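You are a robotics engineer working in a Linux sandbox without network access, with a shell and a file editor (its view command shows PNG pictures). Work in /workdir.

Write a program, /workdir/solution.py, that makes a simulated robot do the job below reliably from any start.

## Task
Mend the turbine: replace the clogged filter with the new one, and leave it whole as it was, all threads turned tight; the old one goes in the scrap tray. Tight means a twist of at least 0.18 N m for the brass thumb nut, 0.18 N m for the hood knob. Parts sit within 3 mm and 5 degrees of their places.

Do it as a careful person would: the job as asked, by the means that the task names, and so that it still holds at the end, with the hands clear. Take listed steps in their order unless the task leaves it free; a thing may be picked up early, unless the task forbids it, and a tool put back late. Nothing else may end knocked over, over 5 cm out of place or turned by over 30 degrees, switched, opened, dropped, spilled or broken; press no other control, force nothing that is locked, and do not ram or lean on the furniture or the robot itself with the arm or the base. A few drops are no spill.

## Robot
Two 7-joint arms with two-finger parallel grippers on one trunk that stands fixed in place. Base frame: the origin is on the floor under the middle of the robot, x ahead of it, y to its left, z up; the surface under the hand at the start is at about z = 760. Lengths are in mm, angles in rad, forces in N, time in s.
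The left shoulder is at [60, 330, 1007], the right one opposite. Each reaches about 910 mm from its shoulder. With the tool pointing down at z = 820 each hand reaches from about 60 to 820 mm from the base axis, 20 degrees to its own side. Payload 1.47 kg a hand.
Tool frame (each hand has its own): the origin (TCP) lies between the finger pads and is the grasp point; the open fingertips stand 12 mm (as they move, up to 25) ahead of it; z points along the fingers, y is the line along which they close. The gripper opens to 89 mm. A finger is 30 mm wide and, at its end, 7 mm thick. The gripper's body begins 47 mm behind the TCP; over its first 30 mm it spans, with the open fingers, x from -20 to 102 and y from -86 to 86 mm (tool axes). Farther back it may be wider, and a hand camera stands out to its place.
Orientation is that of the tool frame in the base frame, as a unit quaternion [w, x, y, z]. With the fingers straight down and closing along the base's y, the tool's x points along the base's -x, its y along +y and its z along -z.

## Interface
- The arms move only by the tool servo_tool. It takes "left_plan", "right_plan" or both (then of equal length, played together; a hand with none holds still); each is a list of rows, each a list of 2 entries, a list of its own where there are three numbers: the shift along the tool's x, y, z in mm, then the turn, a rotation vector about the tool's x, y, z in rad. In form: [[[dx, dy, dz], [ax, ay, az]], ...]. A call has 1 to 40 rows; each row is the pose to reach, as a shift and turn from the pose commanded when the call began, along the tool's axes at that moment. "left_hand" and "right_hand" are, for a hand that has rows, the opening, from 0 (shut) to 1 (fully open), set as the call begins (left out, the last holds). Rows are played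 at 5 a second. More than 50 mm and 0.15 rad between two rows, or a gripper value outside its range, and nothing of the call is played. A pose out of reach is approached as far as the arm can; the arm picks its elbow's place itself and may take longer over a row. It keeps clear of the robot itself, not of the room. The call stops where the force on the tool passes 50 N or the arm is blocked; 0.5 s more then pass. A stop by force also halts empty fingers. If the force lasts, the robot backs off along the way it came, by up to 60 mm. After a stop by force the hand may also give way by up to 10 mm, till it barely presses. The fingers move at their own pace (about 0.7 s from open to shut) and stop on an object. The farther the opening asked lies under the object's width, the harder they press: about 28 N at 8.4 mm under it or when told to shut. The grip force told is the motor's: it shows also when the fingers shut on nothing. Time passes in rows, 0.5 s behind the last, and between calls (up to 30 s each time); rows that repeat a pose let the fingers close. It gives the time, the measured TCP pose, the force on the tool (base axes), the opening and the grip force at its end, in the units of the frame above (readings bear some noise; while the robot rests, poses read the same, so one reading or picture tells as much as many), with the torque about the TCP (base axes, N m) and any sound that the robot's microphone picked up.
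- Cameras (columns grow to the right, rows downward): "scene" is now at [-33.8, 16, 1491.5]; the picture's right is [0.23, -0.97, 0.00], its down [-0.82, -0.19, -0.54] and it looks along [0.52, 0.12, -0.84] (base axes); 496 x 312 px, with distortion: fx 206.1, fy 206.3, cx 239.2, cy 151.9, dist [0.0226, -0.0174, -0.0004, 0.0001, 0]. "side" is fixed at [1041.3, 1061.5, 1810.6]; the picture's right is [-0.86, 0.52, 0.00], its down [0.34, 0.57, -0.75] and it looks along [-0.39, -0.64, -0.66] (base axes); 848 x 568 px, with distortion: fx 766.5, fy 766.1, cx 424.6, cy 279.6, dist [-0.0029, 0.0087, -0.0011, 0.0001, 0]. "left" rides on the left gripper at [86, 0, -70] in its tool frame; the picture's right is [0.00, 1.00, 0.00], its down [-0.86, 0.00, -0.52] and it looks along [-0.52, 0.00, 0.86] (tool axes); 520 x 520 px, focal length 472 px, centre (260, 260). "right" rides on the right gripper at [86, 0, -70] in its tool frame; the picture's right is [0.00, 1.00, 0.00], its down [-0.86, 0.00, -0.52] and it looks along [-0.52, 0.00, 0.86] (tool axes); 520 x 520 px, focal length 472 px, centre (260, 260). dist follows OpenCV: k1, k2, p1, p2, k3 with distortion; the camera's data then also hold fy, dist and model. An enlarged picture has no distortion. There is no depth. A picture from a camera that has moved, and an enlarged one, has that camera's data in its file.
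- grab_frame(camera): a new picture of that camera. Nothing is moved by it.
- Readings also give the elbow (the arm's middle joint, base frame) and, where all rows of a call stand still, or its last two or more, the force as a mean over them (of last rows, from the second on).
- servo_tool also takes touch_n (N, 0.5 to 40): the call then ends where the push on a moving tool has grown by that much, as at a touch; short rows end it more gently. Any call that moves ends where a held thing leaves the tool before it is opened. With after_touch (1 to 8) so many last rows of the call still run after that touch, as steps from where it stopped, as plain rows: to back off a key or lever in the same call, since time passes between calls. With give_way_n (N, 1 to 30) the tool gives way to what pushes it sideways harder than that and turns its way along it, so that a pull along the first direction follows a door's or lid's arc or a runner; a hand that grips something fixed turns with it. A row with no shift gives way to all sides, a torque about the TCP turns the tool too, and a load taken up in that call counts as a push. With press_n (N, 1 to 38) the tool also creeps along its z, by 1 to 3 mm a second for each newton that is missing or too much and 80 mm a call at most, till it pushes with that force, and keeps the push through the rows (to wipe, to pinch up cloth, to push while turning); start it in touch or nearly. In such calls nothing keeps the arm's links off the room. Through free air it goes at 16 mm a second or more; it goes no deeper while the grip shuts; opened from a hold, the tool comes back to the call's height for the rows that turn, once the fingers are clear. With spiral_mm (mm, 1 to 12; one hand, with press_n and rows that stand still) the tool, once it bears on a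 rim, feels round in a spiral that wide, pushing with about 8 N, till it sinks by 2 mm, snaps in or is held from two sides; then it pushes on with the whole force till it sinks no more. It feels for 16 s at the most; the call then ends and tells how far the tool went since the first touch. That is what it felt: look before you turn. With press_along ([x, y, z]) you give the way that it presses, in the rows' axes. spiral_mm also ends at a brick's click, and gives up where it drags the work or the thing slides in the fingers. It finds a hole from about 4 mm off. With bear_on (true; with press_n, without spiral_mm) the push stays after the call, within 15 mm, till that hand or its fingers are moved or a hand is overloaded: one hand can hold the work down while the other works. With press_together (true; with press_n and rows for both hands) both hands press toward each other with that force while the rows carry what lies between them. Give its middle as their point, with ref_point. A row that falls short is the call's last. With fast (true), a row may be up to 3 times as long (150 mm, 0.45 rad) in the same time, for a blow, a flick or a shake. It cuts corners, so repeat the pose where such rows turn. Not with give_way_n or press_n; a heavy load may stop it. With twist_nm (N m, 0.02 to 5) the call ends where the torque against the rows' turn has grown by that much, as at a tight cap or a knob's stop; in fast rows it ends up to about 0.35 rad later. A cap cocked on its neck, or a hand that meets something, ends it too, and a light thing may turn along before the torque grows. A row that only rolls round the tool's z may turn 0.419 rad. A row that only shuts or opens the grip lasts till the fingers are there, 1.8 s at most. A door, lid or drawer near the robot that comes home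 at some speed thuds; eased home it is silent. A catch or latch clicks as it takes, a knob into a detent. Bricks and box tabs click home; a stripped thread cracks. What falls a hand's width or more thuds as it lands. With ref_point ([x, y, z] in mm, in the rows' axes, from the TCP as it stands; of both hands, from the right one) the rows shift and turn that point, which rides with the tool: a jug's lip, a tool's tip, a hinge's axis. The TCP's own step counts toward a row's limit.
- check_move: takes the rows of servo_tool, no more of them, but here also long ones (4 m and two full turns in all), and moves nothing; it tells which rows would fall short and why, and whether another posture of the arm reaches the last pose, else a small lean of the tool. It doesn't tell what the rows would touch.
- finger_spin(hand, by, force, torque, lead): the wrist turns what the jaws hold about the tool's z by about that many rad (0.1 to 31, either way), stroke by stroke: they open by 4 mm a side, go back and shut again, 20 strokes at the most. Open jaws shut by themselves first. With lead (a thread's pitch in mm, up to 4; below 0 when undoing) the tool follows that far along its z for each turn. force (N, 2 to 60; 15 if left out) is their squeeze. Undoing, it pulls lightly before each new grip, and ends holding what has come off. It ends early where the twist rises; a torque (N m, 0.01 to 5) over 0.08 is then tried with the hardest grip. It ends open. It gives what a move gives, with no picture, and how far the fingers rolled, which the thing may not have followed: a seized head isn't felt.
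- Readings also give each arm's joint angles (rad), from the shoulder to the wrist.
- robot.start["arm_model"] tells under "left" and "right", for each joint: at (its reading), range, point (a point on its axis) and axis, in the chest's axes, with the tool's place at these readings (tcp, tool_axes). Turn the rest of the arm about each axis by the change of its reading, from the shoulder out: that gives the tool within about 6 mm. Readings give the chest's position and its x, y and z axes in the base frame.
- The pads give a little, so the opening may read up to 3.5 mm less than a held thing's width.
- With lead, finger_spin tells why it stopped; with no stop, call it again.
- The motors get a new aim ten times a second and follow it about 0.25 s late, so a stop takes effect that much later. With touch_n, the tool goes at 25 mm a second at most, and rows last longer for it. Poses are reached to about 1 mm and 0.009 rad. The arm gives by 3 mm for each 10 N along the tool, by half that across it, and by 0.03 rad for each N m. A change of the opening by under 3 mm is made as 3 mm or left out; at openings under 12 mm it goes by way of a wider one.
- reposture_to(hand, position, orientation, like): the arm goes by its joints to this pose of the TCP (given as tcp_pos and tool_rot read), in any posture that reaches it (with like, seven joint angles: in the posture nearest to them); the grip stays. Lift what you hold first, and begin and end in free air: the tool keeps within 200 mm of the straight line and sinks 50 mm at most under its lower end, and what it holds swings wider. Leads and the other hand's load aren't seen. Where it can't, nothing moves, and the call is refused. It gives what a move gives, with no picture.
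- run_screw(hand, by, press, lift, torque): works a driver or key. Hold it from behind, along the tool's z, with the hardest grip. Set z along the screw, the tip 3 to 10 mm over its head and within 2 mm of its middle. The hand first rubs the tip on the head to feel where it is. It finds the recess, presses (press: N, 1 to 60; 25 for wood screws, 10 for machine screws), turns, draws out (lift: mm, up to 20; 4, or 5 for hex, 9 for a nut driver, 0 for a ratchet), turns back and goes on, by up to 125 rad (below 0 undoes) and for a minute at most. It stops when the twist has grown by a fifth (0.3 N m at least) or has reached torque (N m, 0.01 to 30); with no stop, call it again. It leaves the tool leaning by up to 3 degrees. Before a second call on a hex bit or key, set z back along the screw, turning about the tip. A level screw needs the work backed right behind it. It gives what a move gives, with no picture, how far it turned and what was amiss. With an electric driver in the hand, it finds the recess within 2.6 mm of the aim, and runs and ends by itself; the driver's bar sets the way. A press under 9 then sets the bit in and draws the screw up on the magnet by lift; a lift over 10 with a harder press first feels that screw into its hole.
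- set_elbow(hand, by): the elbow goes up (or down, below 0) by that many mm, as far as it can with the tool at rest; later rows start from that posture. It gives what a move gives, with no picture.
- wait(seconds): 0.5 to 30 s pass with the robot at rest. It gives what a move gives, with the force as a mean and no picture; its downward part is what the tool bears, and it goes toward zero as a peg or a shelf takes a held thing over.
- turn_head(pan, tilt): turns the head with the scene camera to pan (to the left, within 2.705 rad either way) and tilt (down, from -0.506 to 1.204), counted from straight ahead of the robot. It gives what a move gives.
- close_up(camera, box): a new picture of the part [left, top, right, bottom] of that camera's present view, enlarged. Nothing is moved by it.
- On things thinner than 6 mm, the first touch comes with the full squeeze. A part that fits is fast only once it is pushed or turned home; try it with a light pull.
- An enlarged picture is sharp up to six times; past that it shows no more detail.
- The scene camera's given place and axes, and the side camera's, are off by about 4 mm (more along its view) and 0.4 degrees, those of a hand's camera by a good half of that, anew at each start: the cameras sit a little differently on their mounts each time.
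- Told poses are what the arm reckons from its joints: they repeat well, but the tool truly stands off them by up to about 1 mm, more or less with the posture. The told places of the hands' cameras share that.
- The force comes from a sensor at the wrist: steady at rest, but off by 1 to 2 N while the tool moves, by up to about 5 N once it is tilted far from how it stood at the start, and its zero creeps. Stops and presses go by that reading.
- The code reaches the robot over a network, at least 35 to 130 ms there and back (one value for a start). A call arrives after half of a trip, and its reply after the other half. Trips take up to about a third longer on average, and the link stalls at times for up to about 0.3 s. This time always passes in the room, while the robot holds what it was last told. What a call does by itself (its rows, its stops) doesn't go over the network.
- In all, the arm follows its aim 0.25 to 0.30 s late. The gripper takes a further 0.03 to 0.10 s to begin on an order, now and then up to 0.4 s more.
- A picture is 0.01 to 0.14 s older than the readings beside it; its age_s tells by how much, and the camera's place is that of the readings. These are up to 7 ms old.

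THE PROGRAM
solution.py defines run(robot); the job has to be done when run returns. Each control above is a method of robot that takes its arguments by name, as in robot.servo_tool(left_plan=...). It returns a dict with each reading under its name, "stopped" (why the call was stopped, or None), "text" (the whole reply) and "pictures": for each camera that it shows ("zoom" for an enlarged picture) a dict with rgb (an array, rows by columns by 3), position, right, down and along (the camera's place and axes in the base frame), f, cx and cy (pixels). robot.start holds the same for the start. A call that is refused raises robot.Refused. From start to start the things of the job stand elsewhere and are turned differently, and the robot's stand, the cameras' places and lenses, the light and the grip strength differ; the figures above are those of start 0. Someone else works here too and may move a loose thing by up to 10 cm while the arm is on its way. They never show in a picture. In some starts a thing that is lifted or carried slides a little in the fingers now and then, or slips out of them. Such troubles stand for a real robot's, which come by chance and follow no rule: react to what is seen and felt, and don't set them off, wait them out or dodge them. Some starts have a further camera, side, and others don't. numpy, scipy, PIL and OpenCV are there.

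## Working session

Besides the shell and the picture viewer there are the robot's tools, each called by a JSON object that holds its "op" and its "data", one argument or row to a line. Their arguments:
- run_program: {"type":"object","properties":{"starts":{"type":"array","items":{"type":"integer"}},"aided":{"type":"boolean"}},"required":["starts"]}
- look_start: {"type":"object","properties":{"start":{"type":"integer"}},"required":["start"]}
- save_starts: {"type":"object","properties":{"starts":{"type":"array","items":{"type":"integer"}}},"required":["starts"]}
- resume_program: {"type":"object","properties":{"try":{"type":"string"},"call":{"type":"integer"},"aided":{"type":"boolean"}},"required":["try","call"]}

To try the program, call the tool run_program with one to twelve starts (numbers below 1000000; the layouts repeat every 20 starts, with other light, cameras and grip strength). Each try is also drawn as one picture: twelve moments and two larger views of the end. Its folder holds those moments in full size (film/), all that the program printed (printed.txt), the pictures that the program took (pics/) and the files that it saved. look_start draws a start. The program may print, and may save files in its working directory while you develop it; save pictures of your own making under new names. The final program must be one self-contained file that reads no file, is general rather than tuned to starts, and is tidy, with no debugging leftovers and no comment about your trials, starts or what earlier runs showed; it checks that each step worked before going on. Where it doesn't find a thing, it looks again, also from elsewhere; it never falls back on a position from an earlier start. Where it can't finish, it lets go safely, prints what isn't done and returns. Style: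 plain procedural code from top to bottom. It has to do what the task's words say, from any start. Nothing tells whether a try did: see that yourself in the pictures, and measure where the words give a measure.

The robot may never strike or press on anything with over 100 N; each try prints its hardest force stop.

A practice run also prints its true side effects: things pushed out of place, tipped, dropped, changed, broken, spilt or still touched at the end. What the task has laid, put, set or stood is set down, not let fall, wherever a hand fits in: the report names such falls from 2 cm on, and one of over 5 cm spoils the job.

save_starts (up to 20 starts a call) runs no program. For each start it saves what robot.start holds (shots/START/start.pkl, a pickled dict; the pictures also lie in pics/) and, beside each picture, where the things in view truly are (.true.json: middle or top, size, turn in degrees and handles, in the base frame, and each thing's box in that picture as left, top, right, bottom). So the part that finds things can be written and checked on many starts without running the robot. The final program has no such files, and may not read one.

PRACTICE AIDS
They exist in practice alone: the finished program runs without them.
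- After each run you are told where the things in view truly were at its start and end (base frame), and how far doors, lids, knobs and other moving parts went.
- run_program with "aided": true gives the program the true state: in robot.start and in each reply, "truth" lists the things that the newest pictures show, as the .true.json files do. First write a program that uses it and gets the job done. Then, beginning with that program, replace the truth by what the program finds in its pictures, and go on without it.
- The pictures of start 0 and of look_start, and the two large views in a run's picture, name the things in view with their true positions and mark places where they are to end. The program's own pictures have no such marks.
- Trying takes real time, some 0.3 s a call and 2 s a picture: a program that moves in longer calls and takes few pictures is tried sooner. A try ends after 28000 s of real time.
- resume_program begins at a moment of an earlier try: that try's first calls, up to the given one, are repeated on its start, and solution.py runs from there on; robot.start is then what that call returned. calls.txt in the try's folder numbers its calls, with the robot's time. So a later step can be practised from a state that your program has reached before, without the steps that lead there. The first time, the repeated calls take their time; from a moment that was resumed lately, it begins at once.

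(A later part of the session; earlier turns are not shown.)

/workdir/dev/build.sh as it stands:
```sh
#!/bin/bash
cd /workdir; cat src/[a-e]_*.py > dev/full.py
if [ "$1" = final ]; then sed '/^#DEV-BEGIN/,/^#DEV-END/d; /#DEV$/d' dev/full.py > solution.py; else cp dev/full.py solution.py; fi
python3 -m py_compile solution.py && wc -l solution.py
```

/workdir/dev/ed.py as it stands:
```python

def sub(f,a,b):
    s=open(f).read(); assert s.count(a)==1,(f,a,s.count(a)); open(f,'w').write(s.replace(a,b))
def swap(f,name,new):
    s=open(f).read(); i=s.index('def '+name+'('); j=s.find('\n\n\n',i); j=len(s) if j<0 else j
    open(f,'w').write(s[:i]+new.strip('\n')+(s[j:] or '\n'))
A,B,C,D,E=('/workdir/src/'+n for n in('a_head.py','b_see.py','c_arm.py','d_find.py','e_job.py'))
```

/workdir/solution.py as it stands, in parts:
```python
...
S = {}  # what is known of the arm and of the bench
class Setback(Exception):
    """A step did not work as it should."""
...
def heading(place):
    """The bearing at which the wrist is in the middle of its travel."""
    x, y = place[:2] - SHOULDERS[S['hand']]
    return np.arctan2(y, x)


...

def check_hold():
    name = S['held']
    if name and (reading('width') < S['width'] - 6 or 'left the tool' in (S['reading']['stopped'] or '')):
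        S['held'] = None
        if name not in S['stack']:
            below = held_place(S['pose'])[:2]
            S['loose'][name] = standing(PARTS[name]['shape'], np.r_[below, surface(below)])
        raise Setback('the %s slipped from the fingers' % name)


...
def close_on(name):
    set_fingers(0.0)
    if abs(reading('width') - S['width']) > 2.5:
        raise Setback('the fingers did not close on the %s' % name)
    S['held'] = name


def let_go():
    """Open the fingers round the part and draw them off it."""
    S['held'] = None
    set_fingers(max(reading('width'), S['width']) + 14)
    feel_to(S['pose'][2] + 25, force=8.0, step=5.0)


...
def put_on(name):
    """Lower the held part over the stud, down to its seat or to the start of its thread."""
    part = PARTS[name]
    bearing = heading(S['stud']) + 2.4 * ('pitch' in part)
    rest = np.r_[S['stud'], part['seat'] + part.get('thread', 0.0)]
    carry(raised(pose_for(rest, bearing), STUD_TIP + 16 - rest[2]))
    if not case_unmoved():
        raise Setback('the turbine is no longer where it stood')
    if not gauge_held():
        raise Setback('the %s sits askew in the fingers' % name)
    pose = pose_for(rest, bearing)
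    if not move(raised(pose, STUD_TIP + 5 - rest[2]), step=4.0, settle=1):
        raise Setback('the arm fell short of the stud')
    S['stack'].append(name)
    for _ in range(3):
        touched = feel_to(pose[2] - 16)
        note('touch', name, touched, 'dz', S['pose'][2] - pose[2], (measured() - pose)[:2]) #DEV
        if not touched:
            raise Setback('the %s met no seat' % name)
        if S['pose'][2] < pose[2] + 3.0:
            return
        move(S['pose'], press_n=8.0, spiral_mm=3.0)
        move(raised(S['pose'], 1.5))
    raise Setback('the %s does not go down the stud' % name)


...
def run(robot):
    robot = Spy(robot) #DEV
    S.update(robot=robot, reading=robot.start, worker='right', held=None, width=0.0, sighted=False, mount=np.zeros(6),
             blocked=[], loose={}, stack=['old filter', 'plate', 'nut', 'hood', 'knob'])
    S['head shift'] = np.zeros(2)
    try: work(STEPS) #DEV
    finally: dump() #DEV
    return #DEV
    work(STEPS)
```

{"op": "run_program", "data": {
  "starts": [5160,5161,5162,5166,5168,5170,5173,5175,5176,5179,5183,5187]
}}

```text
start 5160: the program ran to its end; ended at 1258 s after 321 calls; force stops 0; side effects: none; picture: runs/070_start5160/film.png
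truly, at the start (base frame, mm): new filter middle [409.0, 217.0, 782.0], turned 162.0 degrees; filter hood middle [425.0, 70.0, 884.0], turned -90.0 degrees; hood knob middle [425.0, 70.0, 942.0], turned -90.0 degrees; scrap tray top [440.0, -120.0, 764.0], turned -90.0 degrees; rack pole middle [584.0, 268.0, 874.0], turned -152.0 degrees; spray turbine middle [425.0, 77.0, 851.0], turned -90.0 degrees; scrap tray middle [440.0, -120.0, 772.0], turned -90.0 degrees; rack pole middle [598.0, 92.0, 874.0], turned 161.0 degrees; spray turbine leaflet middle [419.0, 480.0, 893.0], turned -90.0 degrees
truly, at the end (base frame, mm): new filter middle [425.0, 70.0, 861.0], turned -70.0 degrees; filter hood middle [425.0, 70.0, 884.0], turned -90.0 degrees; hood knob middle [425.0, 70.0, 942.0], turned -59.0 degrees; clogged filter middle [439.0, -120.0, 786.0], turned -86.0 degrees; spray turbine leaflet middle [419.0, 480.0, 893.0], turned -90.0 degrees
Done.

start 5161: the program ran to its end; ended at 1307 s after 329 calls; force stops 0; side effects: none; picture: runs/070_start5161/film.png
truly, at the start (base frame, mm): new filter middle [409.0, 151.0, 782.0], turned -35.0 degrees; filter hood middle [525.0, 70.0, 884.0], turned -90.0 degrees; hood knob middle [525.0, 70.0, 942.0], turned -90.0 degrees; scrap tray top [540.0, -120.0, 764.0], turned -90.0 degrees; scrap tray middle [540.0, -120.0, 772.0], turned -90.0 degrees; spray turbine middle [525.0, 77.0, 851.0], turned -90.0 degrees; spray turbine leaflet middle [478.0, 423.0, 893.0], turned -93.0 degrees
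truly, at the end (base frame, mm): new filter middle [524.0, 71.0, 861.0], turned -117.0 degrees; filter hood middle [524.0, 70.0, 884.0], turned -91.0 degrees; hood knob middle [524.0, 70.0, 942.0], turned -63.0 degrees; clogged filter middle [540.0, -120.0, 786.0], turned -72.0 degrees; scrap tray top [540.0, -120.0, 764.0], turned -90.0 degrees; spray turbine leaflet middle [478.0, 423.0, 893.0], turned -93.0 degrees
Done.

start 5162: the program ran to its end; ended at 1276 s after 318 calls; force stops 0; side effects: none; picture: runs/070_start5162/film.png
truly, at the start (base frame, mm): new filter middle [412.0, 164.0, 782.0], turned 92.0 degrees; filter hood middle [525.0, 70.0, 884.0], turned -90.0 degrees; hood knob middle [525.0, 70.0, 942.0], turned -90.0 degrees; scrap tray top [540.0, -120.0, 764.0], turned -90.0 degrees; spray turbine middle [525.0, 77.0, 851.0], turned -90.0 degrees; scrap tray middle [540.0, -120.0, 772.0], turned -90.0 degrees
truly, at the end (base frame, mm): new filter middle [525.0, 70.0, 861.0], turned -71.0 degrees; filter hood middle [525.0, 70.0, 884.0], turned -90.0 degrees; hood knob middle [525.0, 70.0, 942.0], turned -62.0 degrees; clogged filter middle [539.0, -120.0, 786.0], turned -73.0 degrees; scrap tray top [540.0, -120.0, 764.0], turned -90.0 degrees; spray turbine leaflet middle [485.0, 427.0, 893.0], turned -88.0 degrees
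Setback: the nut slipped from the fingers
Done.

start 5166: the program ran to its end; ended at 1321 s after 344 calls; force stops 0; side effects: none; picture: runs/070_start5166/film.png
truly, at the start (base frame, mm): new filter middle [352.0, -114.0, 782.0], turned 174.0 degrees; filter hood middle [475.0, -30.0, 884.0], turned -90.0 degrees; hood knob middle [475.0, -30.0, 942.0], turned -90.0 degrees; scrap tray top [490.0, -220.0, 764.0], turned -90.0 degrees; spray turbine middle [475.0, -23.0, 851.0], turned -90.0 degrees; rack pole middle [634.0, 168.0, 874.0], turned -152.0 degrees; rack pole middle [648.0, -7.0, 874.0], turned 161.0 degrees
truly, at the end (base frame, mm): new filter middle [475.0, -30.0, 861.0], turned 173.0 degrees; filter hood middle [475.0, -30.0, 884.0], turned -128.0 degrees; hood knob middle [475.0, -30.0, 942.0], turned -69.0 degrees; clogged filter middle [490.0, -220.0, 786.0], turned 31.0 degrees; scrap tray top [490.0, -220.0, 764.0], turned -90.0 degrees; spray turbine leaflet middle [429.0, 367.0, 893.0], turned -85.0 degrees
Setback: the old filter slipped from the fingers
Done.

start 5168: the program ran to its end; ended at 1197 s after 316 calls; force stops 0; side effects: none; picture: runs/070_start5168/film.png
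truly, at the start (base frame, mm): new filter middle [399.0, 109.0, 782.0], turned -42.0 degrees; filter hood middle [525.0, 20.0, 884.0], turned -90.0 degrees; hood knob middle [525.0, 20.0, 942.0], turned -90.0 degrees; scrap tray top [540.0, -170.0, 764.0], turned -90.0 degrees; scrap tray middle [540.0, -170.0, 772.0], turned -90.0 degrees; spray turbine middle [525.0, 27.0, 851.0], turned -90.0 degrees; rack pole middle [684.0, 218.0, 874.0], turned -152.0 degrees; spray turbine leaflet middle [547.0, 386.0, 893.0], turned -90.0 degrees; rack pole middle [698.0, 42.0, 874.0], turned 161.0 degrees
truly, at the end (base frame, mm): new filter middle [524.0, 20.0, 861.0], turned -11.0 degrees; filter hood middle [525.0, 20.0, 884.0], turned -78.0 degrees; hood knob middle [525.0, 20.0, 942.0], turned -61.0 degrees; clogged filter middle [540.0, -170.0, 786.0], turned -74.0 degrees; scrap tray top [540.0, -170.0, 764.0], turned -90.0 degrees
Done.

start 5170: the program ran to its end; ended at 1262 s after 321 calls; force stops 0; side effects: none; picture: runs/070_start5170/film.png
truly, at the start (base frame, mm): new filter middle [365.0, 70.0, 782.0], turned -93.0 degrees; filter hood middle [475.0, 120.0, 884.0], turned -90.0 degrees; hood knob middle [475.0, 120.0, 942.0], turned -90.0 degrees; scrap tray top [490.0, -70.0, 764.0], turned -90.0 degrees; spray turbine middle [475.0, 127.0, 851.0], turned -90.0 degrees; scrap tray middle [490.0, -70.0, 772.0], turned -90.0 degrees; rack pole middle [648.0, 142.0, 874.0], turned 161.0 degrees; rack pole middle [634.0, 318.0, 874.0], turned -152.0 degrees
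truly, at the end (base frame, mm): new filter middle [475.0, 120.0, 861.0], turned -41.0 degrees; filter hood middle [476.0, 120.0, 884.0], turned -90.0 degrees; hood knob middle [475.0, 120.0, 942.0], turned -58.0 degrees; clogged filter middle [493.0, -69.0, 786.0], turned -84.0 degrees; scrap tray top [490.0, -70.0, 764.0], turned -90.0 degrees; spray turbine leaflet middle [444.0, 508.0, 893.0], turned -88.0 degrees
Done.

start 5173: the program ran to its end; ended at 1347 s after 351 calls; force stops 0; side effects: none; picture: runs/070_start5173/film.png
truly, at the start (base frame, mm): new filter middle [453.0, 220.0, 782.0], turned 178.0 degrees; filter hood middle [475.0, 70.0, 884.0], turned -90.0 degrees; hood knob middle [475.0, 70.0, 942.0], turned -90.0 degrees; scrap tray top [490.0, -120.0, 764.0], turned -90.0 degrees; spray turbine middle [475.0, 77.0, 851.0], turned -90.0 degrees; scrap tray middle [490.0, -120.0, 772.0], turned -90.0 degrees; rack pole middle [634.0, 268.0, 874.0], turned -152.0 degrees; rack pole middle [648.0, 92.0, 874.0], turned 161.0 degrees
truly, at the end (base frame, mm): new filter middle [474.0, 70.0, 861.0], turned -56.0 degrees; filter hood middle [475.0, 70.0, 884.0], turned -90.0 degrees; hood knob middle [474.0, 70.0, 942.0], turned -61.0 degrees; clogged filter middle [493.0, -120.0, 786.0], turned -85.0 degrees; scrap tray top [490.0, -120.0, 764.0], turned -90.0 degrees; spray turbine leaflet middle [476.0, 480.0, 893.0], turned -94.0 degrees
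Setback: the nut slipped from the fingers
Done.

start 5175: the program ran to its end; ended at 1255 s after 321 calls; force stops 0; side effects: none; picture: runs/070_start5175/film.png
truly, at the start (base frame, mm): new filter middle [504.0, 37.0, 782.0], turned 19.0 degrees; filter hood middle [625.0, -80.0, 884.0], turned -90.0 degrees; hood knob middle [625.0, -80.0, 942.0], turned -90.0 degrees; scrap tray top [640.0, -270.0, 764.0], turned -90.0 degrees
truly, at the end (base frame, mm): new filter middle [625.0, -80.0, 861.0], turned -54.0 degrees; filter hood middle [625.0, -80.0, 884.0], turned -89.0 degrees; hood knob middle [625.0, -80.0, 942.0], turned -78.0 degrees; clogged filter middle [638.0, -270.0, 786.0], turned -62.0 degrees; scrap tray top [640.0, -270.0, 764.0], turned -90.0 degrees
Done.

start 5176: the program ran to its end; ended at 1376 s after 346 calls; force stops 0; side effects: none; picture: runs/070_start5176/film.png
truly, at the start (base frame, mm): new filter middle [506.0, -10.0, 782.0], turned -23.0 degrees; filter hood middle [625.0, -30.0, 884.0], turned -90.0 degrees; hood knob middle [625.0, -30.0, 942.0], turned -90.0 degrees; scrap tray top [640.0, -220.0, 764.0], turned -90.0 degrees; spray turbine middle [625.0, -23.0, 851.0], turned -90.0 degrees; spray turbine leaflet middle [607.0, 351.0, 893.0], turned -82.0 degrees
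truly, at the end (base frame, mm): new filter middle [625.0, -30.0, 861.0], turned -7.0 degrees; filter hood middle [625.0, -30.0, 884.0], turned 27.0 degrees; hood knob middle [625.0, -30.0, 942.0], turned -87.0 degrees; clogged filter middle [642.0, -215.0, 786.0], turned -64.0 degrees; scrap tray top [643.0, -216.0, 764.0], turned -92.0 degrees
Setback: the hood slipped from the fingers
Done.

start 5179: the program ran to its end; ended at 1253 s after 322 calls; force stops 0; side effects: none; picture: runs/070_start5179/film.png
truly, at the start (base frame, mm): new filter middle [408.0, 113.0, 782.0], turned 32.0 degrees; filter hood middle [525.0, 70.0, 884.0], turned -90.0 degrees; hood knob middle [525.0, 70.0, 942.0], turned -90.0 degrees; scrap tray top [540.0, -120.0, 764.0], turned -90.0 degrees; spray turbine middle [525.0, 77.0, 851.0], turned -90.0 degrees; spray turbine leaflet middle [487.0, 423.0, 893.0], turned -96.0 degrees; rack pole middle [684.0, 268.0, 874.0], turned -152.0 degrees
truly, at the end (base frame, mm): new filter middle [526.0, 70.0, 861.0], turned 67.0 degrees; filter hood middle [525.0, 70.0, 884.0], turned -91.0 degrees; hood knob middle [525.0, 70.0, 942.0], turned -76.0 degrees; clogged filter middle [539.0, -119.0, 786.0], turned -72.0 degrees; scrap tray top [540.0, -120.0, 764.0], turned -90.0 degrees; spray turbine leaflet middle [487.0, 423.0, 893.0], turned -96.0 degrees
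Setback: the nut slipped from the fingers
Done.

start 5183: the program ran to its end; ended at 1226 s after 319 calls; force stops 0; side effects: none; picture: runs/070_start5183/film.png
truly, at the start (base frame, mm): new filter middle [448.0, -63.0, 782.0], turned 114.0 degrees; filter hood middle [575.0, -80.0, 884.0], turned -90.0 degrees; hood knob middle [575.0, -80.0, 942.0], turned -90.0 degrees; scrap tray top [590.0, -270.0, 764.0], turned -90.0 degrees
truly, at the end (base frame, mm): new filter middle [575.0, -80.0, 861.0], turned 128.0 degrees; filter hood middle [575.0, -80.0, 884.0], turned -89.0 degrees; hood knob middle [575.0, -80.0, 942.0], turned -75.0 degrees; clogged filter middle [591.0, -270.0, 786.0], turned -63.0 degrees; scrap tray top [590.0, -270.0, 764.0], turned -90.0 degrees
Done.

start 5187: the program ran to its end; ended at 1229 s after 319 calls; force stops 0; side effects: none; picture: runs/070_start5187/film.png
truly, at the start (base frame, mm): new filter middle [371.0, -70.0, 782.0], turned 116.0 degrees; filter hood middle [525.0, -80.0, 884.0], turned -90.0 degrees; hood knob middle [525.0, -80.0, 942.0], turned -90.0 degrees; scrap tray top [540.0, -270.0, 764.0], turned -90.0 degrees; spray turbine leaflet middle [485.0, 332.0, 893.0], turned -88.0 degrees; spray turbine middle [525.0, -73.0, 851.0], turned -90.0 degrees; rack pole middle [684.0, 118.0, 874.0], turned -152.0 degrees; rack pole middle [698.0, -58.0, 874.0], turned 161.0 degrees
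truly, at the end (base frame, mm): new filter middle [525.0, -80.0, 861.0], turned 105.0 degrees; filter hood middle [525.0, -81.0, 884.0], turned -90.0 degrees; hood knob middle [525.0, -80.0, 942.0], turned -74.0 degrees; clogged filter middle [541.0, -270.0, 786.0], turned -66.0 degrees; scrap tray top [540.0, -270.0, 764.0], turned -90.0 degrees
Done.
```

```bash
cd /workdir; rm -rf old/src_070; cp -r src old/src_070; cd dev; python3 - <<'EOF'
from ed import *
sub(E,"""        raise Setback('the fingers did not close on the %s' % name)
    S['held'] = name
""","""        raise Setback('the fingers did not close on the %s' % name)
    S['held'], S['grip bearing'] = name, S['pose'][3]
""")
sub(E,'''    """Open the fingers round the part and draw them off it."""
    S['held'] = None
''','''    """Open the fingers round the part and draw them off it."""
    end_hold()
''')
sub(C,"""def check_hold():""","""def end_hold():
    \"\"\"Count the hand as empty, and keep track of how far it has turned the hood.\"\"\"
    if S['held'] == 'hood':
        S['hood turn'] += S['pose'][3] - S['grip bearing']
    S['held'] = None


def check_hold():""")
sub(C,"""(S['reading']['stopped'] or '')):
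        S['held'] = None
""","""(S['reading']['stopped'] or '')):
        end_hold()
""")
sub(E,"""    bearing = heading(S['stud']) + 2.4 * ('pitch' in part)
""","""    bearing = heading(S['stud']) + 2.4 * ('pitch' in part)
    if name == 'hood':  # its louvres are to face as they did
        bearing += np.clip((S['grip bearing'] - S['hood turn'] - bearing + np.pi) % (2 * np.pi) - np.pi, -2.4, 2.4)
""")
sub(E,"""    S['head shift'] = np.zeros(2)
""","""    S['head shift'], S['hood turn'] = np.zeros(2), 0.0
""")
EOF
./build.sh final; cd ..; awk 'length>120' solution.py; grep -n -E 'DEV|note\(|record\(|INJECT|pickle|FORCE' solution.py; python3 -m pyflakes solution.py 2>&1 | head; cp solution.py old/final_071.py; rm -rf old/src_071; cp -r src old/src_071
```

```text
1433 solution.py
python3.13: No module named pyflakes
```

{"op": "run_program", "data": {
  "starts": [236,237,238,239,240,241,242,243,244,245,246,248]
}}

```text
start 236: the program ran to its end; ended at 1243 s after 319 calls; force stops 0; side effects: none; picture: runs/071_start236/film.png
truly, at the start (base frame, mm): new filter middle [506.0, -10.0, 782.0], turned -23.0 degrees; filter hood middle [625.0, -30.0, 884.0], turned -90.0 degrees; hood knob middle [625.0, -30.0, 942.0], turned -90.0 degrees; scrap tray top [640.0, -220.0, 764.0], turned -90.0 degrees; spray turbine middle [625.0, -23.0, 851.0], turned -90.0 degrees
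truly, at the end (base frame, mm): new filter middle [625.0, -30.0, 861.0], turned -6.0 degrees; filter hood middle [625.0, -30.0, 884.0], turned -89.0 degrees; hood knob middle [625.0, -30.0, 942.0], turned -77.0 degrees; clogged filter middle [639.0, -219.0, 786.0], turned -61.0 degrees; scrap tray top [640.0, -220.0, 764.0], turned -90.0 degrees
Done.

start 237: the program ran to its end; ended at 1296 s after 344 calls; force stops 0; side effects: none; picture: runs/071_start237/film.png
truly, at the start (base frame, mm): new filter middle [462.0, 116.0, 782.0], turned -114.0 degrees; filter hood middle [525.0, -30.0, 884.0], turned -90.0 degrees; hood knob middle [525.0, -30.0, 942.0], turned -90.0 degrees; scrap tray top [540.0, -220.0, 764.0], turned -90.0 degrees; spray turbine middle [525.0, -23.0, 851.0], turned -90.0 degrees; spray turbine leaflet middle [495.0, 381.0, 893.0], turned -90.0 degrees; scrap tray middle [540.0, -220.0, 772.0], turned -90.0 degrees; rack pole middle [684.0, 168.0, 874.0], turned -152.0 degrees
truly, at the end (base frame, mm): new filter middle [525.0, -30.0, 861.0], turned 175.0 degrees; filter hood middle [525.0, -30.0, 884.0], turned -90.0 degrees; hood knob middle [524.0, -30.0, 942.0], turned -67.0 degrees; clogged filter middle [539.0, -219.0, 786.0], turned -64.0 degrees; scrap tray top [540.0, -220.0, 764.0], turned -90.0 degrees; spray turbine leaflet middle [495.0, 381.0, 893.0], turned -90.0 degrees
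Setback: the fingers did not get round the new filter
Done.

start 238: the program ran to its end; ended at 1237 s after 339 calls; force stops 0; side effects: none; picture: runs/071_start238/film.png
truly, at the start (base frame, mm): new filter middle [447.0, 224.0, 782.0], turned -1.0 degrees; filter hood middle [575.0, 120.0, 884.0], turned -90.0 degrees; hood knob middle [575.0, 120.0, 942.0], turned -90.0 degrees; scrap tray top [590.0, -70.0, 764.0], turned -90.0 degrees
truly, at the end (base frame, mm): new filter middle [575.0, 120.0, 861.0], turned -8.0 degrees; filter hood middle [575.0, 120.0, 884.0], turned -91.0 degrees; hood knob middle [575.0, 120.0, 942.0], turned -61.0 degrees; clogged filter middle [589.0, -71.0, 786.0], turned -128.0 degrees; scrap tray top [590.0, -70.0, 764.0], turned -90.0 degrees
Setback: the nut slipped from the fingers
Done.

start 239: the program ran to its end; ended at 1330 s after 327 calls; force stops 0; side effects: none; picture: runs/071_start239/film.png
truly, at the start (base frame, mm): new filter middle [408.0, 113.0, 782.0], turned 32.0 degrees; filter hood middle [525.0, 70.0, 884.0], turned -90.0 degrees; hood knob middle [525.0, 70.0, 942.0], turned -90.0 degrees; scrap tray top [540.0, -120.0, 764.0], turned -90.0 degrees; spray turbine middle [525.0, 77.0, 851.0], turned -90.0 degrees; scrap tray middle [540.0, -120.0, 772.0], turned -90.0 degrees; spray turbine leaflet middle [487.0, 423.0, 893.0], turned -96.0 degrees; rack pole middle [698.0, 92.0, 874.0], turned 161.0 degrees; rack pole middle [684.0, 268.0, 874.0], turned -152.0 degrees
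truly, at the end (base frame, mm): new filter middle [525.0, 70.0, 861.0], turned 67.0 degrees; filter hood middle [525.0, 70.0, 884.0], turned -90.0 degrees; hood knob middle [525.0, 70.0, 942.0], turned -64.0 degrees; clogged filter middle [539.0, -120.0, 786.0], turned -72.0 degrees; scrap tray top [540.0, -120.0, 764.0], turned -90.0 degrees; spray turbine leaflet middle [487.0, 423.0, 893.0], turned -96.0 degrees
Done.

start 240: the program ran to its end; ended at 1334 s after 349 calls; force stops 0; side effects: none; picture: runs/071_start240/film.png
truly, at the start (base frame, mm): new filter middle [409.0, 217.0, 782.0], turned 162.0 degrees; filter hood middle [425.0, 70.0, 884.0], turned -90.0 degrees; hood knob middle [425.0, 70.0, 942.0], turned -90.0 degrees; scrap tray top [440.0, -120.0, 764.0], turned -90.0 degrees; rack pole middle [584.0, 268.0, 874.0], turned -152.0 degrees; spray turbine middle [425.0, 77.0, 851.0], turned -90.0 degrees; spray turbine leaflet middle [419.0, 480.0, 893.0], turned -90.0 degrees; rack pole middle [598.0, 92.0, 874.0], turned 161.0 degrees; scrap tray middle [440.0, -120.0, 772.0], turned -90.0 degrees
truly, at the end (base frame, mm): new filter middle [425.0, 70.0, 861.0], turned -70.0 degrees; filter hood middle [426.0, 70.0, 884.0], turned -91.0 degrees; hood knob middle [425.0, 70.0, 942.0], turned 129.0 degrees; clogged filter middle [440.0, -120.0, 786.0], turned -87.0 degrees; scrap tray top [440.0, -120.0, 764.0], turned -90.0 degrees; spray turbine leaflet middle [419.0, 480.0, 893.0], turned -90.0 degrees
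Setback: the knob slipped from the fingers
Setback: the knob slipped from the fingers
Setback: the arm had wound itself up
Done.

start 241: the program ran to its end; ended at 1281 s after 323 calls; force stops 0; side effects: none; picture: runs/071_start241/film.png
truly, at the start (base frame, mm): new filter middle [409.0, 151.0, 782.0], turned -35.0 degrees; filter hood middle [525.0, 70.0, 884.0], turned -90.0 degrees; hood knob middle [525.0, 70.0, 942.0], turned -90.0 degrees; scrap tray top [540.0, -120.0, 764.0], turned -90.0 degrees; spray turbine leaflet middle [478.0, 423.0, 893.0], turned -93.0 degrees; spray turbine middle [525.0, 77.0, 851.0], turned -90.0 degrees; rack pole middle [684.0, 268.0, 874.0], turned -152.0 degrees
truly, at the end (base frame, mm): new filter middle [525.0, 70.0, 861.0], turned 66.0 degrees; filter hood middle [526.0, 70.0, 884.0], turned -90.0 degrees; hood knob middle [525.0, 70.0, 942.0], turned -65.0 degrees; clogged filter middle [540.0, -119.0, 786.0], turned -73.0 degrees; scrap tray top [540.0, -120.0, 764.0], turned -90.0 degrees; spray turbine leaflet middle [478.0, 423.0, 893.0], turned -93.0 degrees
Done.

start 242: the program ran to its end; ended at 1283 s after 329 calls; force stops 0; side effects: none; picture: runs/071_start242/film.png
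truly, at the start (base frame, mm): new filter middle [412.0, 164.0, 782.0], turned 92.0 degrees; filter hood middle [525.0, 70.0, 884.0], turned -90.0 degrees; hood knob middle [525.0, 70.0, 942.0], turned -90.0 degrees; scrap tray top [540.0, -120.0, 764.0], turned -90.0 degrees; spray turbine middle [525.0, 77.0, 851.0], turned -90.0 degrees; spray turbine leaflet middle [485.0, 427.0, 893.0], turned -88.0 degrees; scrap tray middle [540.0, -120.0, 772.0], turned -90.0 degrees; rack pole middle [684.0, 268.0, 874.0], turned -152.0 degrees; rack pole middle [698.0, 92.0, 874.0], turned 161.0 degrees
truly, at the end (base frame, mm): new filter middle [527.0, 70.0, 861.0], turned -71.0 degrees; filter hood middle [527.0, 70.0, 884.0], turned -90.0 degrees; hood knob middle [527.0, 70.0, 942.0], turned -59.0 degrees; clogged filter middle [539.0, -119.0, 786.0], turned -72.0 degrees; scrap tray top [540.0, -120.0, 764.0], turned -90.0 degrees; spray turbine leaflet middle [485.0, 427.0, 893.0], turned -88.0 degrees
Done.

start 243: the program ran to its end; ended at 1203 s after 319 calls; force stops 0; side effects: none; picture: runs/071_start243/film.png
truly, at the start (base frame, mm): new filter middle [448.0, -63.0, 782.0], turned 114.0 degrees; filter hood middle [575.0, -80.0, 884.0], turned -90.0 degrees; hood knob middle [575.0, -80.0, 942.0], turned -90.0 degrees; scrap tray top [590.0, -270.0, 764.0], turned -90.0 degrees; spray turbine leaflet middle [557.0, 321.0, 893.0], turned -82.0 degrees
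truly, at the end (base frame, mm): new filter middle [575.0, -80.0, 861.0], turned 128.0 degrees; filter hood middle [575.0, -80.0, 884.0], turned -89.0 degrees; hood knob middle [575.0, -80.0, 942.0], turned -75.0 degrees; clogged filter middle [589.0, -269.0, 786.0], turned -64.0 degrees; scrap tray top [590.0, -270.0, 764.0], turned -90.0 degrees
Done.

start 244: the program ran to its end; ended at 1184 s after 320 calls; force stops 0; side effects: none; picture: runs/071_start244/film.png
truly, at the start (base frame, mm): new filter middle [452.0, 84.0, 782.0], turned -172.0 degrees; filter hood middle [575.0, 70.0, 884.0], turned -90.0 degrees; hood knob middle [575.0, 70.0, 942.0], turned -90.0 degrees; scrap tray top [590.0, -120.0, 764.0], turned -90.0 degrees
truly, at the end (base frame, mm): new filter middle [575.0, 70.0, 861.0], turned 124.0 degrees; filter hood middle [575.0, 70.0, 884.0], turned -91.0 degrees; hood knob middle [575.0, 70.0, 942.0], turned -48.0 degrees; clogged filter middle [592.0, -121.0, 786.0], turned -115.0 degrees; scrap tray top [590.0, -120.0, 764.0], turned -90.0 degrees
Done.

start 245: the program ran to its end; ended at 1217 s after 317 calls; force stops 0; side effects: none; picture: runs/071_start245/film.png
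truly, at the start (base frame, mm): new filter middle [355.0, 54.0, 782.0], turned 122.0 degrees; filter hood middle [475.0, -30.0, 884.0], turned -90.0 degrees; hood knob middle [475.0, -30.0, 942.0], turned -90.0 degrees; scrap tray top [490.0, -220.0, 764.0], turned -90.0 degrees; spray turbine leaflet middle [463.0, 348.0, 893.0], turned -82.0 degrees; rack pole middle [634.0, 168.0, 874.0], turned -152.0 degrees; scrap tray middle [490.0, -220.0, 772.0], turned -90.0 degrees; spray turbine middle [475.0, -23.0, 851.0], turned -90.0 degrees
truly, at the end (base frame, mm): new filter middle [475.0, -30.0, 861.0], turned 152.0 degrees; filter hood middle [475.0, -30.0, 884.0], turned -84.0 degrees; hood knob middle [475.0, -30.0, 942.0], turned -69.0 degrees; clogged filter middle [491.0, -218.0, 786.0], turned -66.0 degrees; scrap tray top [490.0, -220.0, 764.0], turned -90.0 degrees; spray turbine leaflet middle [463.0, 348.0, 893.0], turned -82.0 degrees
Done.

start 246: the program ran to its end; ended at 1241 s after 320 calls; force stops 0; side effects: none; picture: runs/071_start246/film.png
truly, at the start (base frame, mm): new filter middle [352.0, -114.0, 782.0], turned 174.0 degrees; filter hood middle [475.0, -30.0, 884.0], turned -90.0 degrees; hood knob middle [475.0, -30.0, 942.0], turned -90.0 degrees; scrap tray top [490.0, -220.0, 764.0], turned -90.0 degrees; scrap tray middle [490.0, -220.0, 772.0], turned -90.0 degrees; spray turbine middle [475.0, -23.0, 851.0], turned -90.0 degrees; rack pole middle [634.0, 168.0, 874.0], turned -152.0 degrees; rack pole middle [648.0, -8.0, 874.0], turned 161.0 degrees
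truly, at the end (base frame, mm): new filter middle [475.0, -30.0, 861.0], turned 173.0 degrees; filter hood middle [475.0, -30.0, 884.0], turned -90.0 degrees; hood knob middle [475.0, -30.0, 942.0], turned -68.0 degrees; clogged filter middle [489.0, -220.0, 786.0], turned -77.0 degrees; scrap tray top [490.0, -220.0, 764.0], turned -90.0 degrees; spray turbine leaflet middle [429.0, 367.0, 893.0], turned -85.0 degrees
Done.

start 248: the program ran to its end; ended at 1250 s after 328 calls; force stops 0; side effects: none; picture: runs/071_start248/film.png
truly, at the start (base frame, mm): new filter middle [399.0, 109.0, 782.0], turned -42.0 degrees; filter hood middle [525.0, 20.0, 884.0], turned -90.0 degrees; hood knob middle [525.0, 20.0, 942.0], turned -90.0 degrees; scrap tray top [540.0, -170.0, 764.0], turned -90.0 degrees; spray turbine middle [525.0, 27.0, 851.0], turned -90.0 degrees; scrap tray middle [540.0, -170.0, 772.0], turned -90.0 degrees
truly, at the end (base frame, mm): new filter middle [525.0, 20.0, 861.0], turned -11.0 degrees; filter hood middle [525.0, 20.0, 884.0], turned -90.0 degrees; hood knob middle [525.0, 20.0, 942.0], turned -57.0 degrees; clogged filter middle [539.0, -170.0, 786.0], turned -74.0 degrees; scrap tray top [540.0, -170.0, 764.0], turned -90.0 degrees
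Done.
```

```bash
cd /workdir; ls runs/071_start242; grep -n -E "finger_spin" runs/071_start242/calls.txt; diff <(awk '{print $NF}' runs/071_start242/calls.txt) <(awk '{print $NF}' runs/071_start241/calls.txt) | head -40; head -3 runs/071_start242/calls.txt
```

```text
calls.txt
film
film.png
pics
printed.txt
solution.py
46:46 85.4 s finger_spin
47:47 148.1 s finger_spin
48:48 220.9 s finger_spin
49:49 250.8 s finger_spin
93:93 340.4 s finger_spin
94:94 402.3 s finger_spin
95:95 476.3 s finger_spin
96:96 525.2 s finger_spin
250:250 908.5 s finger_spin
252:252 986.6 s finger_spin
253:253 998.1 s finger_spin
314:314 1198.4 s finger_spin
316:316 1254.7 s finger_spin
317:317 1266.1 s finger_spin
102,104d101
< servo_tool
< servo_tool
< servo_tool
278,280d274
< servo_tool
< servo_tool
< servo_tool
1 6.4 s servo_tool
2 12.9 s servo_tool
3 14.0 s turn_head
```

View /workdir/runs/071_start240/film.png

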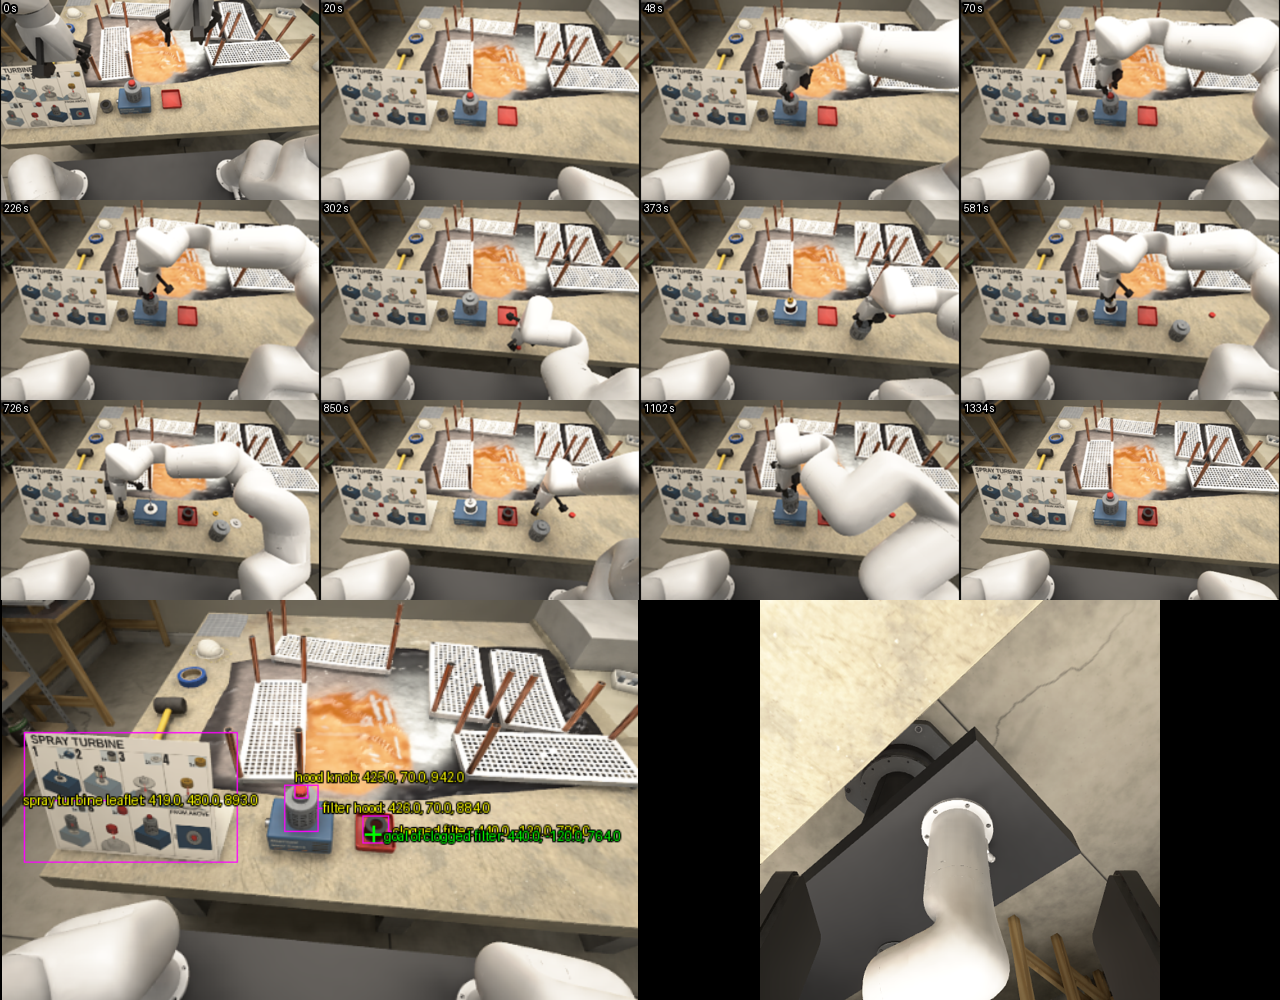

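```bash
cd /workdir && cmp solution.py old/final_071.py && wc -l solution.py && python3 -c "import ast;ast.parse(open('solution.py').read());print('ok')" && grep -n -i -E "inject|force_left|debug|truth|open\(|start [0-9]|trial" solution.py | head
```

```text
1433 solution.py
ok
```

{"op": "run_program", "data": {
  "starts": [247,249,250,251,252,253,254,255,257,258,259,264]
}}

```text
start 247: the program ran to its end; ended at 1327 s after 353 calls; force stops 0; side effects: none; picture: runs/072_start247/film.png
truly, at the start (base frame, mm): new filter middle [371.0, -70.0, 782.0], turned 116.0 degrees; filter hood middle [525.0, -80.0, 884.0], turned -90.0 degrees; hood knob middle [525.0, -80.0, 942.0], turned -90.0 degrees; scrap tray top [540.0, -270.0, 764.0], turned -90.0 degrees
truly, at the end (base frame, mm): new filter middle [525.0, -80.0, 861.0], turned 108.0 degrees; filter hood middle [526.0, -80.0, 884.0], turned -90.0 degrees; hood knob middle [525.0, -80.0, 942.0], turned -76.0 degrees; clogged filter middle [541.0, -270.0, 786.0], turned -65.0 degrees; scrap tray top [540.0, -270.0, 764.0], turned -90.0 degrees
Setback: the new filter does not go down the stud
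Done.

start 249: the program ran to its end; ended at 1235 s after 316 calls; force stops 0; side effects: none; picture: runs/072_start249/film.png
truly, at the start (base frame, mm): new filter middle [414.0, 117.0, 782.0], turned -166.0 degrees; filter hood middle [525.0, 20.0, 884.0], turned -90.0 degrees; hood knob middle [525.0, 20.0, 942.0], turned -90.0 degrees; scrap tray top [540.0, -170.0, 764.0], turned -90.0 degrees; spray turbine middle [525.0, 27.0, 851.0], turned -90.0 degrees; spray turbine leaflet middle [524.0, 399.0, 893.0], turned -92.0 degrees; rack pole middle [684.0, 218.0, 874.0], turned -152.0 degrees; scrap tray middle [540.0, -170.0, 772.0], turned -90.0 degrees; rack pole middle [698.0, 42.0, 874.0], turned 161.0 degrees
truly, at the end (base frame, mm): new filter middle [525.0, 20.0, 861.0], turned -134.0 degrees; filter hood middle [526.0, 20.0, 884.0], turned -90.0 degrees; hood knob middle [525.0, 20.0, 942.0], turned -71.0 degrees; clogged filter middle [541.0, -169.0, 786.0], turned -73.0 degrees; scrap tray top [540.0, -170.0, 764.0], turned -90.0 degrees
Done.

start 250: the program ran to its end; ended at 1308 s after 317 calls; force stops 0; side effects: none; picture: runs/072_start250/film.png
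truly, at the start (base frame, mm): new filter middle [365.0, 70.0, 782.0], turned -93.0 degrees; filter hood middle [475.0, 120.0, 884.0], turned -90.0 degrees; hood knob middle [475.0, 120.0, 942.0], turned -90.0 degrees; scrap tray top [490.0, -70.0, 764.0], turned -90.0 degrees; spray turbine middle [475.0, 127.0, 851.0], turned -90.0 degrees
truly, at the end (base frame, mm): new filter middle [475.0, 120.0, 861.0], turned -41.0 degrees; filter hood middle [475.0, 120.0, 884.0], turned -97.0 degrees; hood knob middle [475.0, 120.0, 942.0], turned -56.0 degrees; clogged filter middle [492.0, -70.0, 786.0], turned -84.0 degrees; scrap tray top [490.0, -70.0, 764.0], turned -90.0 degrees; spray turbine leaflet middle [444.0, 508.0, 893.0], turned -88.0 degrees
Done.

start 251: the program ran to its end; ended at 1339 s after 326 calls; force stops 0; side effects: none; picture: runs/072_start251/film.png
truly, at the start (base frame, mm): new filter middle [462.0, -10.0, 782.0], turned 111.0 degrees; filter hood middle [575.0, -30.0, 884.0], turned -90.0 degrees; hood knob middle [575.0, -30.0, 942.0], turned -90.0 degrees; scrap tray top [590.0, -220.0, 764.0], turned -90.0 degrees
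truly, at the end (base frame, mm): new filter middle [576.0, -30.0, 861.0], turned -35.0 degrees; filter hood middle [576.0, -30.0, 884.0], turned -89.0 degrees; hood knob middle [576.0, -30.0, 942.0], turned -75.0 degrees; clogged filter middle [590.0, -219.0, 786.0], turned -62.0 degrees; scrap tray top [590.0, -220.0, 764.0], turned -90.0 degrees
Done.

start 252: the program ran to its end; ended at 1293 s after 323 calls; force stops 0; side effects: none; picture: runs/072_start252/film.png
truly, at the start (base frame, mm): new filter middle [406.0, 54.0, 782.0], turned -3.0 degrees; filter hood middle [525.0, 20.0, 884.0], turned -90.0 degrees; hood knob middle [525.0, 20.0, 942.0], turned -90.0 degrees; scrap tray top [540.0, -170.0, 764.0], turned -90.0 degrees; spray turbine middle [525.0, 27.0, 851.0], turned -90.0 degrees; rack pole middle [684.0, 218.0, 874.0], turned -152.0 degrees; scrap tray middle [540.0, -170.0, 772.0], turned -90.0 degrees; spray turbine leaflet middle [491.0, 440.0, 893.0], turned -90.0 degrees
truly, at the end (base frame, mm): new filter middle [524.0, 20.0, 861.0], turned 22.0 degrees; filter hood middle [525.0, 20.0, 884.0], turned -90.0 degrees; hood knob middle [524.0, 20.0, 942.0], turned -67.0 degrees; clogged filter middle [539.0, -171.0, 786.0], turned -75.0 degrees; scrap tray top [540.0, -170.0, 764.0], turned -90.0 degrees; spray turbine leaflet middle [491.0, 440.0, 893.0], turned -90.0 degrees
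Done.

start 253: the program ran to its end; ended at 1295 s after 325 calls; force stops 0; side effects: none; picture: runs/072_start253/film.png
truly, at the start (base frame, mm): new filter middle [453.0, 220.0, 782.0], turned 178.0 degrees; filter hood middle [475.0, 70.0, 884.0], turned -90.0 degrees; hood knob middle [475.0, 70.0, 942.0], turned -90.0 degrees; scrap tray top [490.0, -120.0, 764.0], turned -90.0 degrees; scrap tray middle [490.0, -120.0, 772.0], turned -90.0 degrees; spray turbine middle [475.0, 77.0, 851.0], turned -90.0 degrees; rack pole middle [634.0, 268.0, 874.0], turned -152.0 degrees; spray turbine leaflet middle [476.0, 481.0, 893.0], turned -94.0 degrees
truly, at the end (base frame, mm): new filter middle [476.0, 70.0, 861.0], turned -56.0 degrees; filter hood middle [476.0, 71.0, 884.0], turned -90.0 degrees; hood knob middle [475.0, 70.0, 942.0], turned -154.0 degrees; clogged filter middle [489.0, -119.0, 786.0], turned -85.0 degrees; scrap tray top [490.0, -120.0, 764.0], turned -90.0 degrees; spray turbine leaflet middle [476.0, 481.0, 893.0], turned -94.0 degrees
Done.

start 254: the program ran to its end; ended at 1288 s after 337 calls; force stops 0; side effects: none; picture: runs/072_start254/film.png
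truly, at the start (base frame, mm): new filter middle [400.0, 72.0, 782.0], turned -37.0 degrees; filter hood middle [525.0, -30.0, 884.0], turned -90.0 degrees; hood knob middle [525.0, -30.0, 942.0], turned -90.0 degrees; scrap tray top [540.0, -220.0, 764.0], turned -90.0 degrees; spray turbine middle [525.0, -23.0, 851.0], turned -90.0 degrees; scrap tray middle [540.0, -220.0, 772.0], turned -90.0 degrees
truly, at the end (base frame, mm): new filter middle [525.0, -30.0, 861.0], turned -21.0 degrees; filter hood middle [525.0, -30.0, 884.0], turned -90.0 degrees; hood knob middle [525.0, -30.0, 942.0], turned -67.0 degrees; clogged filter middle [541.0, -221.0, 786.0], turned -64.0 degrees; scrap tray top [540.0, -220.0, 764.0], turned -90.0 degrees
Setback: the fingers did not close on the plate
Done.

start 255: the program ran to its end; ended at 1258 s after 331 calls; force stops 0; side effects: none; picture: runs/072_start255/film.png
truly, at the start (base frame, mm): new filter middle [504.0, 37.0, 782.0], turned 19.0 degrees; filter hood middle [625.0, -80.0, 884.0], turned -90.0 degrees; hood knob middle [625.0, -80.0, 942.0], turned -90.0 degrees; scrap tray top [640.0, -270.0, 764.0], turned -90.0 degrees
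truly, at the end (base frame, mm): new filter middle [625.0, -80.0, 861.0], turned -54.0 degrees; filter hood middle [625.0, -79.0, 884.0], turned -84.0 degrees; hood knob middle [624.0, -80.0, 942.0], turned -81.0 degrees; clogged filter middle [640.0, -270.0, 786.0], turned -62.0 degrees; scrap tray top [640.0, -270.0, 764.0], turned -90.0 degrees
Setback: the hood slipped from the fingers
Done.

start 257: the program ran to its end; ended at 1256 s after 322 calls; force stops 0; side effects: none; picture: runs/072_start257/film.png
truly, at the start (base frame, mm): new filter middle [462.0, 116.0, 782.0], turned -114.0 degrees; filter hood middle [525.0, -30.0, 884.0], turned -90.0 degrees; hood knob middle [525.0, -30.0, 942.0], turned -90.0 degrees; scrap tray top [540.0, -220.0, 764.0], turned -90.0 degrees; spray turbine middle [525.0, -23.0, 851.0], turned -90.0 degrees; rack pole middle [684.0, 168.0, 874.0], turned -152.0 degrees; rack pole middle [698.0, -8.0, 874.0], turned 161.0 degrees; spray turbine leaflet middle [495.0, 381.0, 893.0], turned -90.0 degrees
truly, at the end (base frame, mm): new filter middle [525.0, -30.0, 861.0], turned -15.0 degrees; filter hood middle [526.0, -30.0, 884.0], turned -81.0 degrees; hood knob middle [525.0, -30.0, 942.0], turned -70.0 degrees; clogged filter middle [538.0, -218.0, 786.0], turned -64.0 degrees; scrap tray top [540.0, -220.0, 764.0], turned -90.0 degrees; spray turbine leaflet middle [495.0, 381.0, 893.0], turned -90.0 degrees
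Done.

start 258: the program ran to its end; ended at 1210 s after 321 calls; force stops 0; side effects: none; picture: runs/072_start258/film.png
truly, at the start (base frame, mm): new filter middle [447.0, 224.0, 782.0], turned -1.0 degrees; filter hood middle [575.0, 120.0, 884.0], turned -90.0 degrees; hood knob middle [575.0, 120.0, 942.0], turned -90.0 degrees; scrap tray top [590.0, -70.0, 764.0], turned -90.0 degrees; scrap tray middle [590.0, -70.0, 772.0], turned -90.0 degrees; spray turbine middle [575.0, 127.0, 851.0], turned -90.0 degrees
truly, at the end (base frame, mm): new filter middle [575.0, 120.0, 861.0], turned -8.0 degrees; filter hood middle [576.0, 120.0, 884.0], turned -91.0 degrees; hood knob middle [575.0, 120.0, 942.0], turned -64.0 degrees; clogged filter middle [592.0, -70.0, 786.0], turned -128.0 degrees; scrap tray top [590.0, -70.0, 764.0], turned -90.0 degrees
Done.

start 259: the program ran to its end; ended at 1315 s after 336 calls; force stops 0; side effects: none; picture: runs/072_start259/film.png
truly, at the start (base frame, mm): new filter middle [408.0, 113.0, 782.0], turned 32.0 degrees; filter hood middle [525.0, 70.0, 884.0], turned -90.0 degrees; hood knob middle [525.0, 70.0, 942.0], turned -90.0 degrees; scrap tray top [540.0, -120.0, 764.0], turned -90.0 degrees; spray turbine middle [525.0, 77.0, 851.0], turned -90.0 degrees; scrap tray middle [540.0, -120.0, 772.0], turned -90.0 degrees; spray turbine leaflet middle [487.0, 423.0, 893.0], turned -96.0 degrees; rack pole middle [684.0, 268.0, 874.0], turned -152.0 degrees; rack pole middle [698.0, 92.0, 874.0], turned 161.0 degrees
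truly, at the end (base frame, mm): new filter middle [525.0, 70.0, 861.0], turned 67.0 degrees; filter hood middle [526.0, 70.0, 884.0], turned -93.0 degrees; hood knob middle [525.0, 70.0, 942.0], turned -61.0 degrees; clogged filter middle [541.0, -119.0, 786.0], turned -72.0 degrees; scrap tray top [540.0, -120.0, 764.0], turned -90.0 degrees; spray turbine leaflet middle [487.0, 423.0, 893.0], turned -96.0 degrees
Setback: the hood slipped from the fingers
Done.

start 264: the program ran to its end; ended at 1248 s after 337 calls; force stops 0; side effects: none; picture: runs/072_start264/film.png
truly, at the start (base frame, mm): new filter middle [452.0, 84.0, 782.0], turned -172.0 degrees; filter hood middle [575.0, 70.0, 884.0], turned -90.0 degrees; hood knob middle [575.0, 70.0, 942.0], turned -90.0 degrees; scrap tray top [590.0, -120.0, 764.0], turned -90.0 degrees; spray turbine middle [575.0, 77.0, 851.0], turned -90.0 degrees
truly, at the end (base frame, mm): new filter middle [575.0, 69.0, 861.0], turned 143.0 degrees; filter hood middle [575.0, 70.0, 884.0], turned -90.0 degrees; hood knob middle [575.0, 70.0, 942.0], turned -62.0 degrees; clogged filter middle [592.0, -121.0, 786.0], turned -115.0 degrees; scrap tray top [590.0, -120.0, 764.0], turned -90.0 degrees
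Setback: the plate slipped from the fingers
Done.
```

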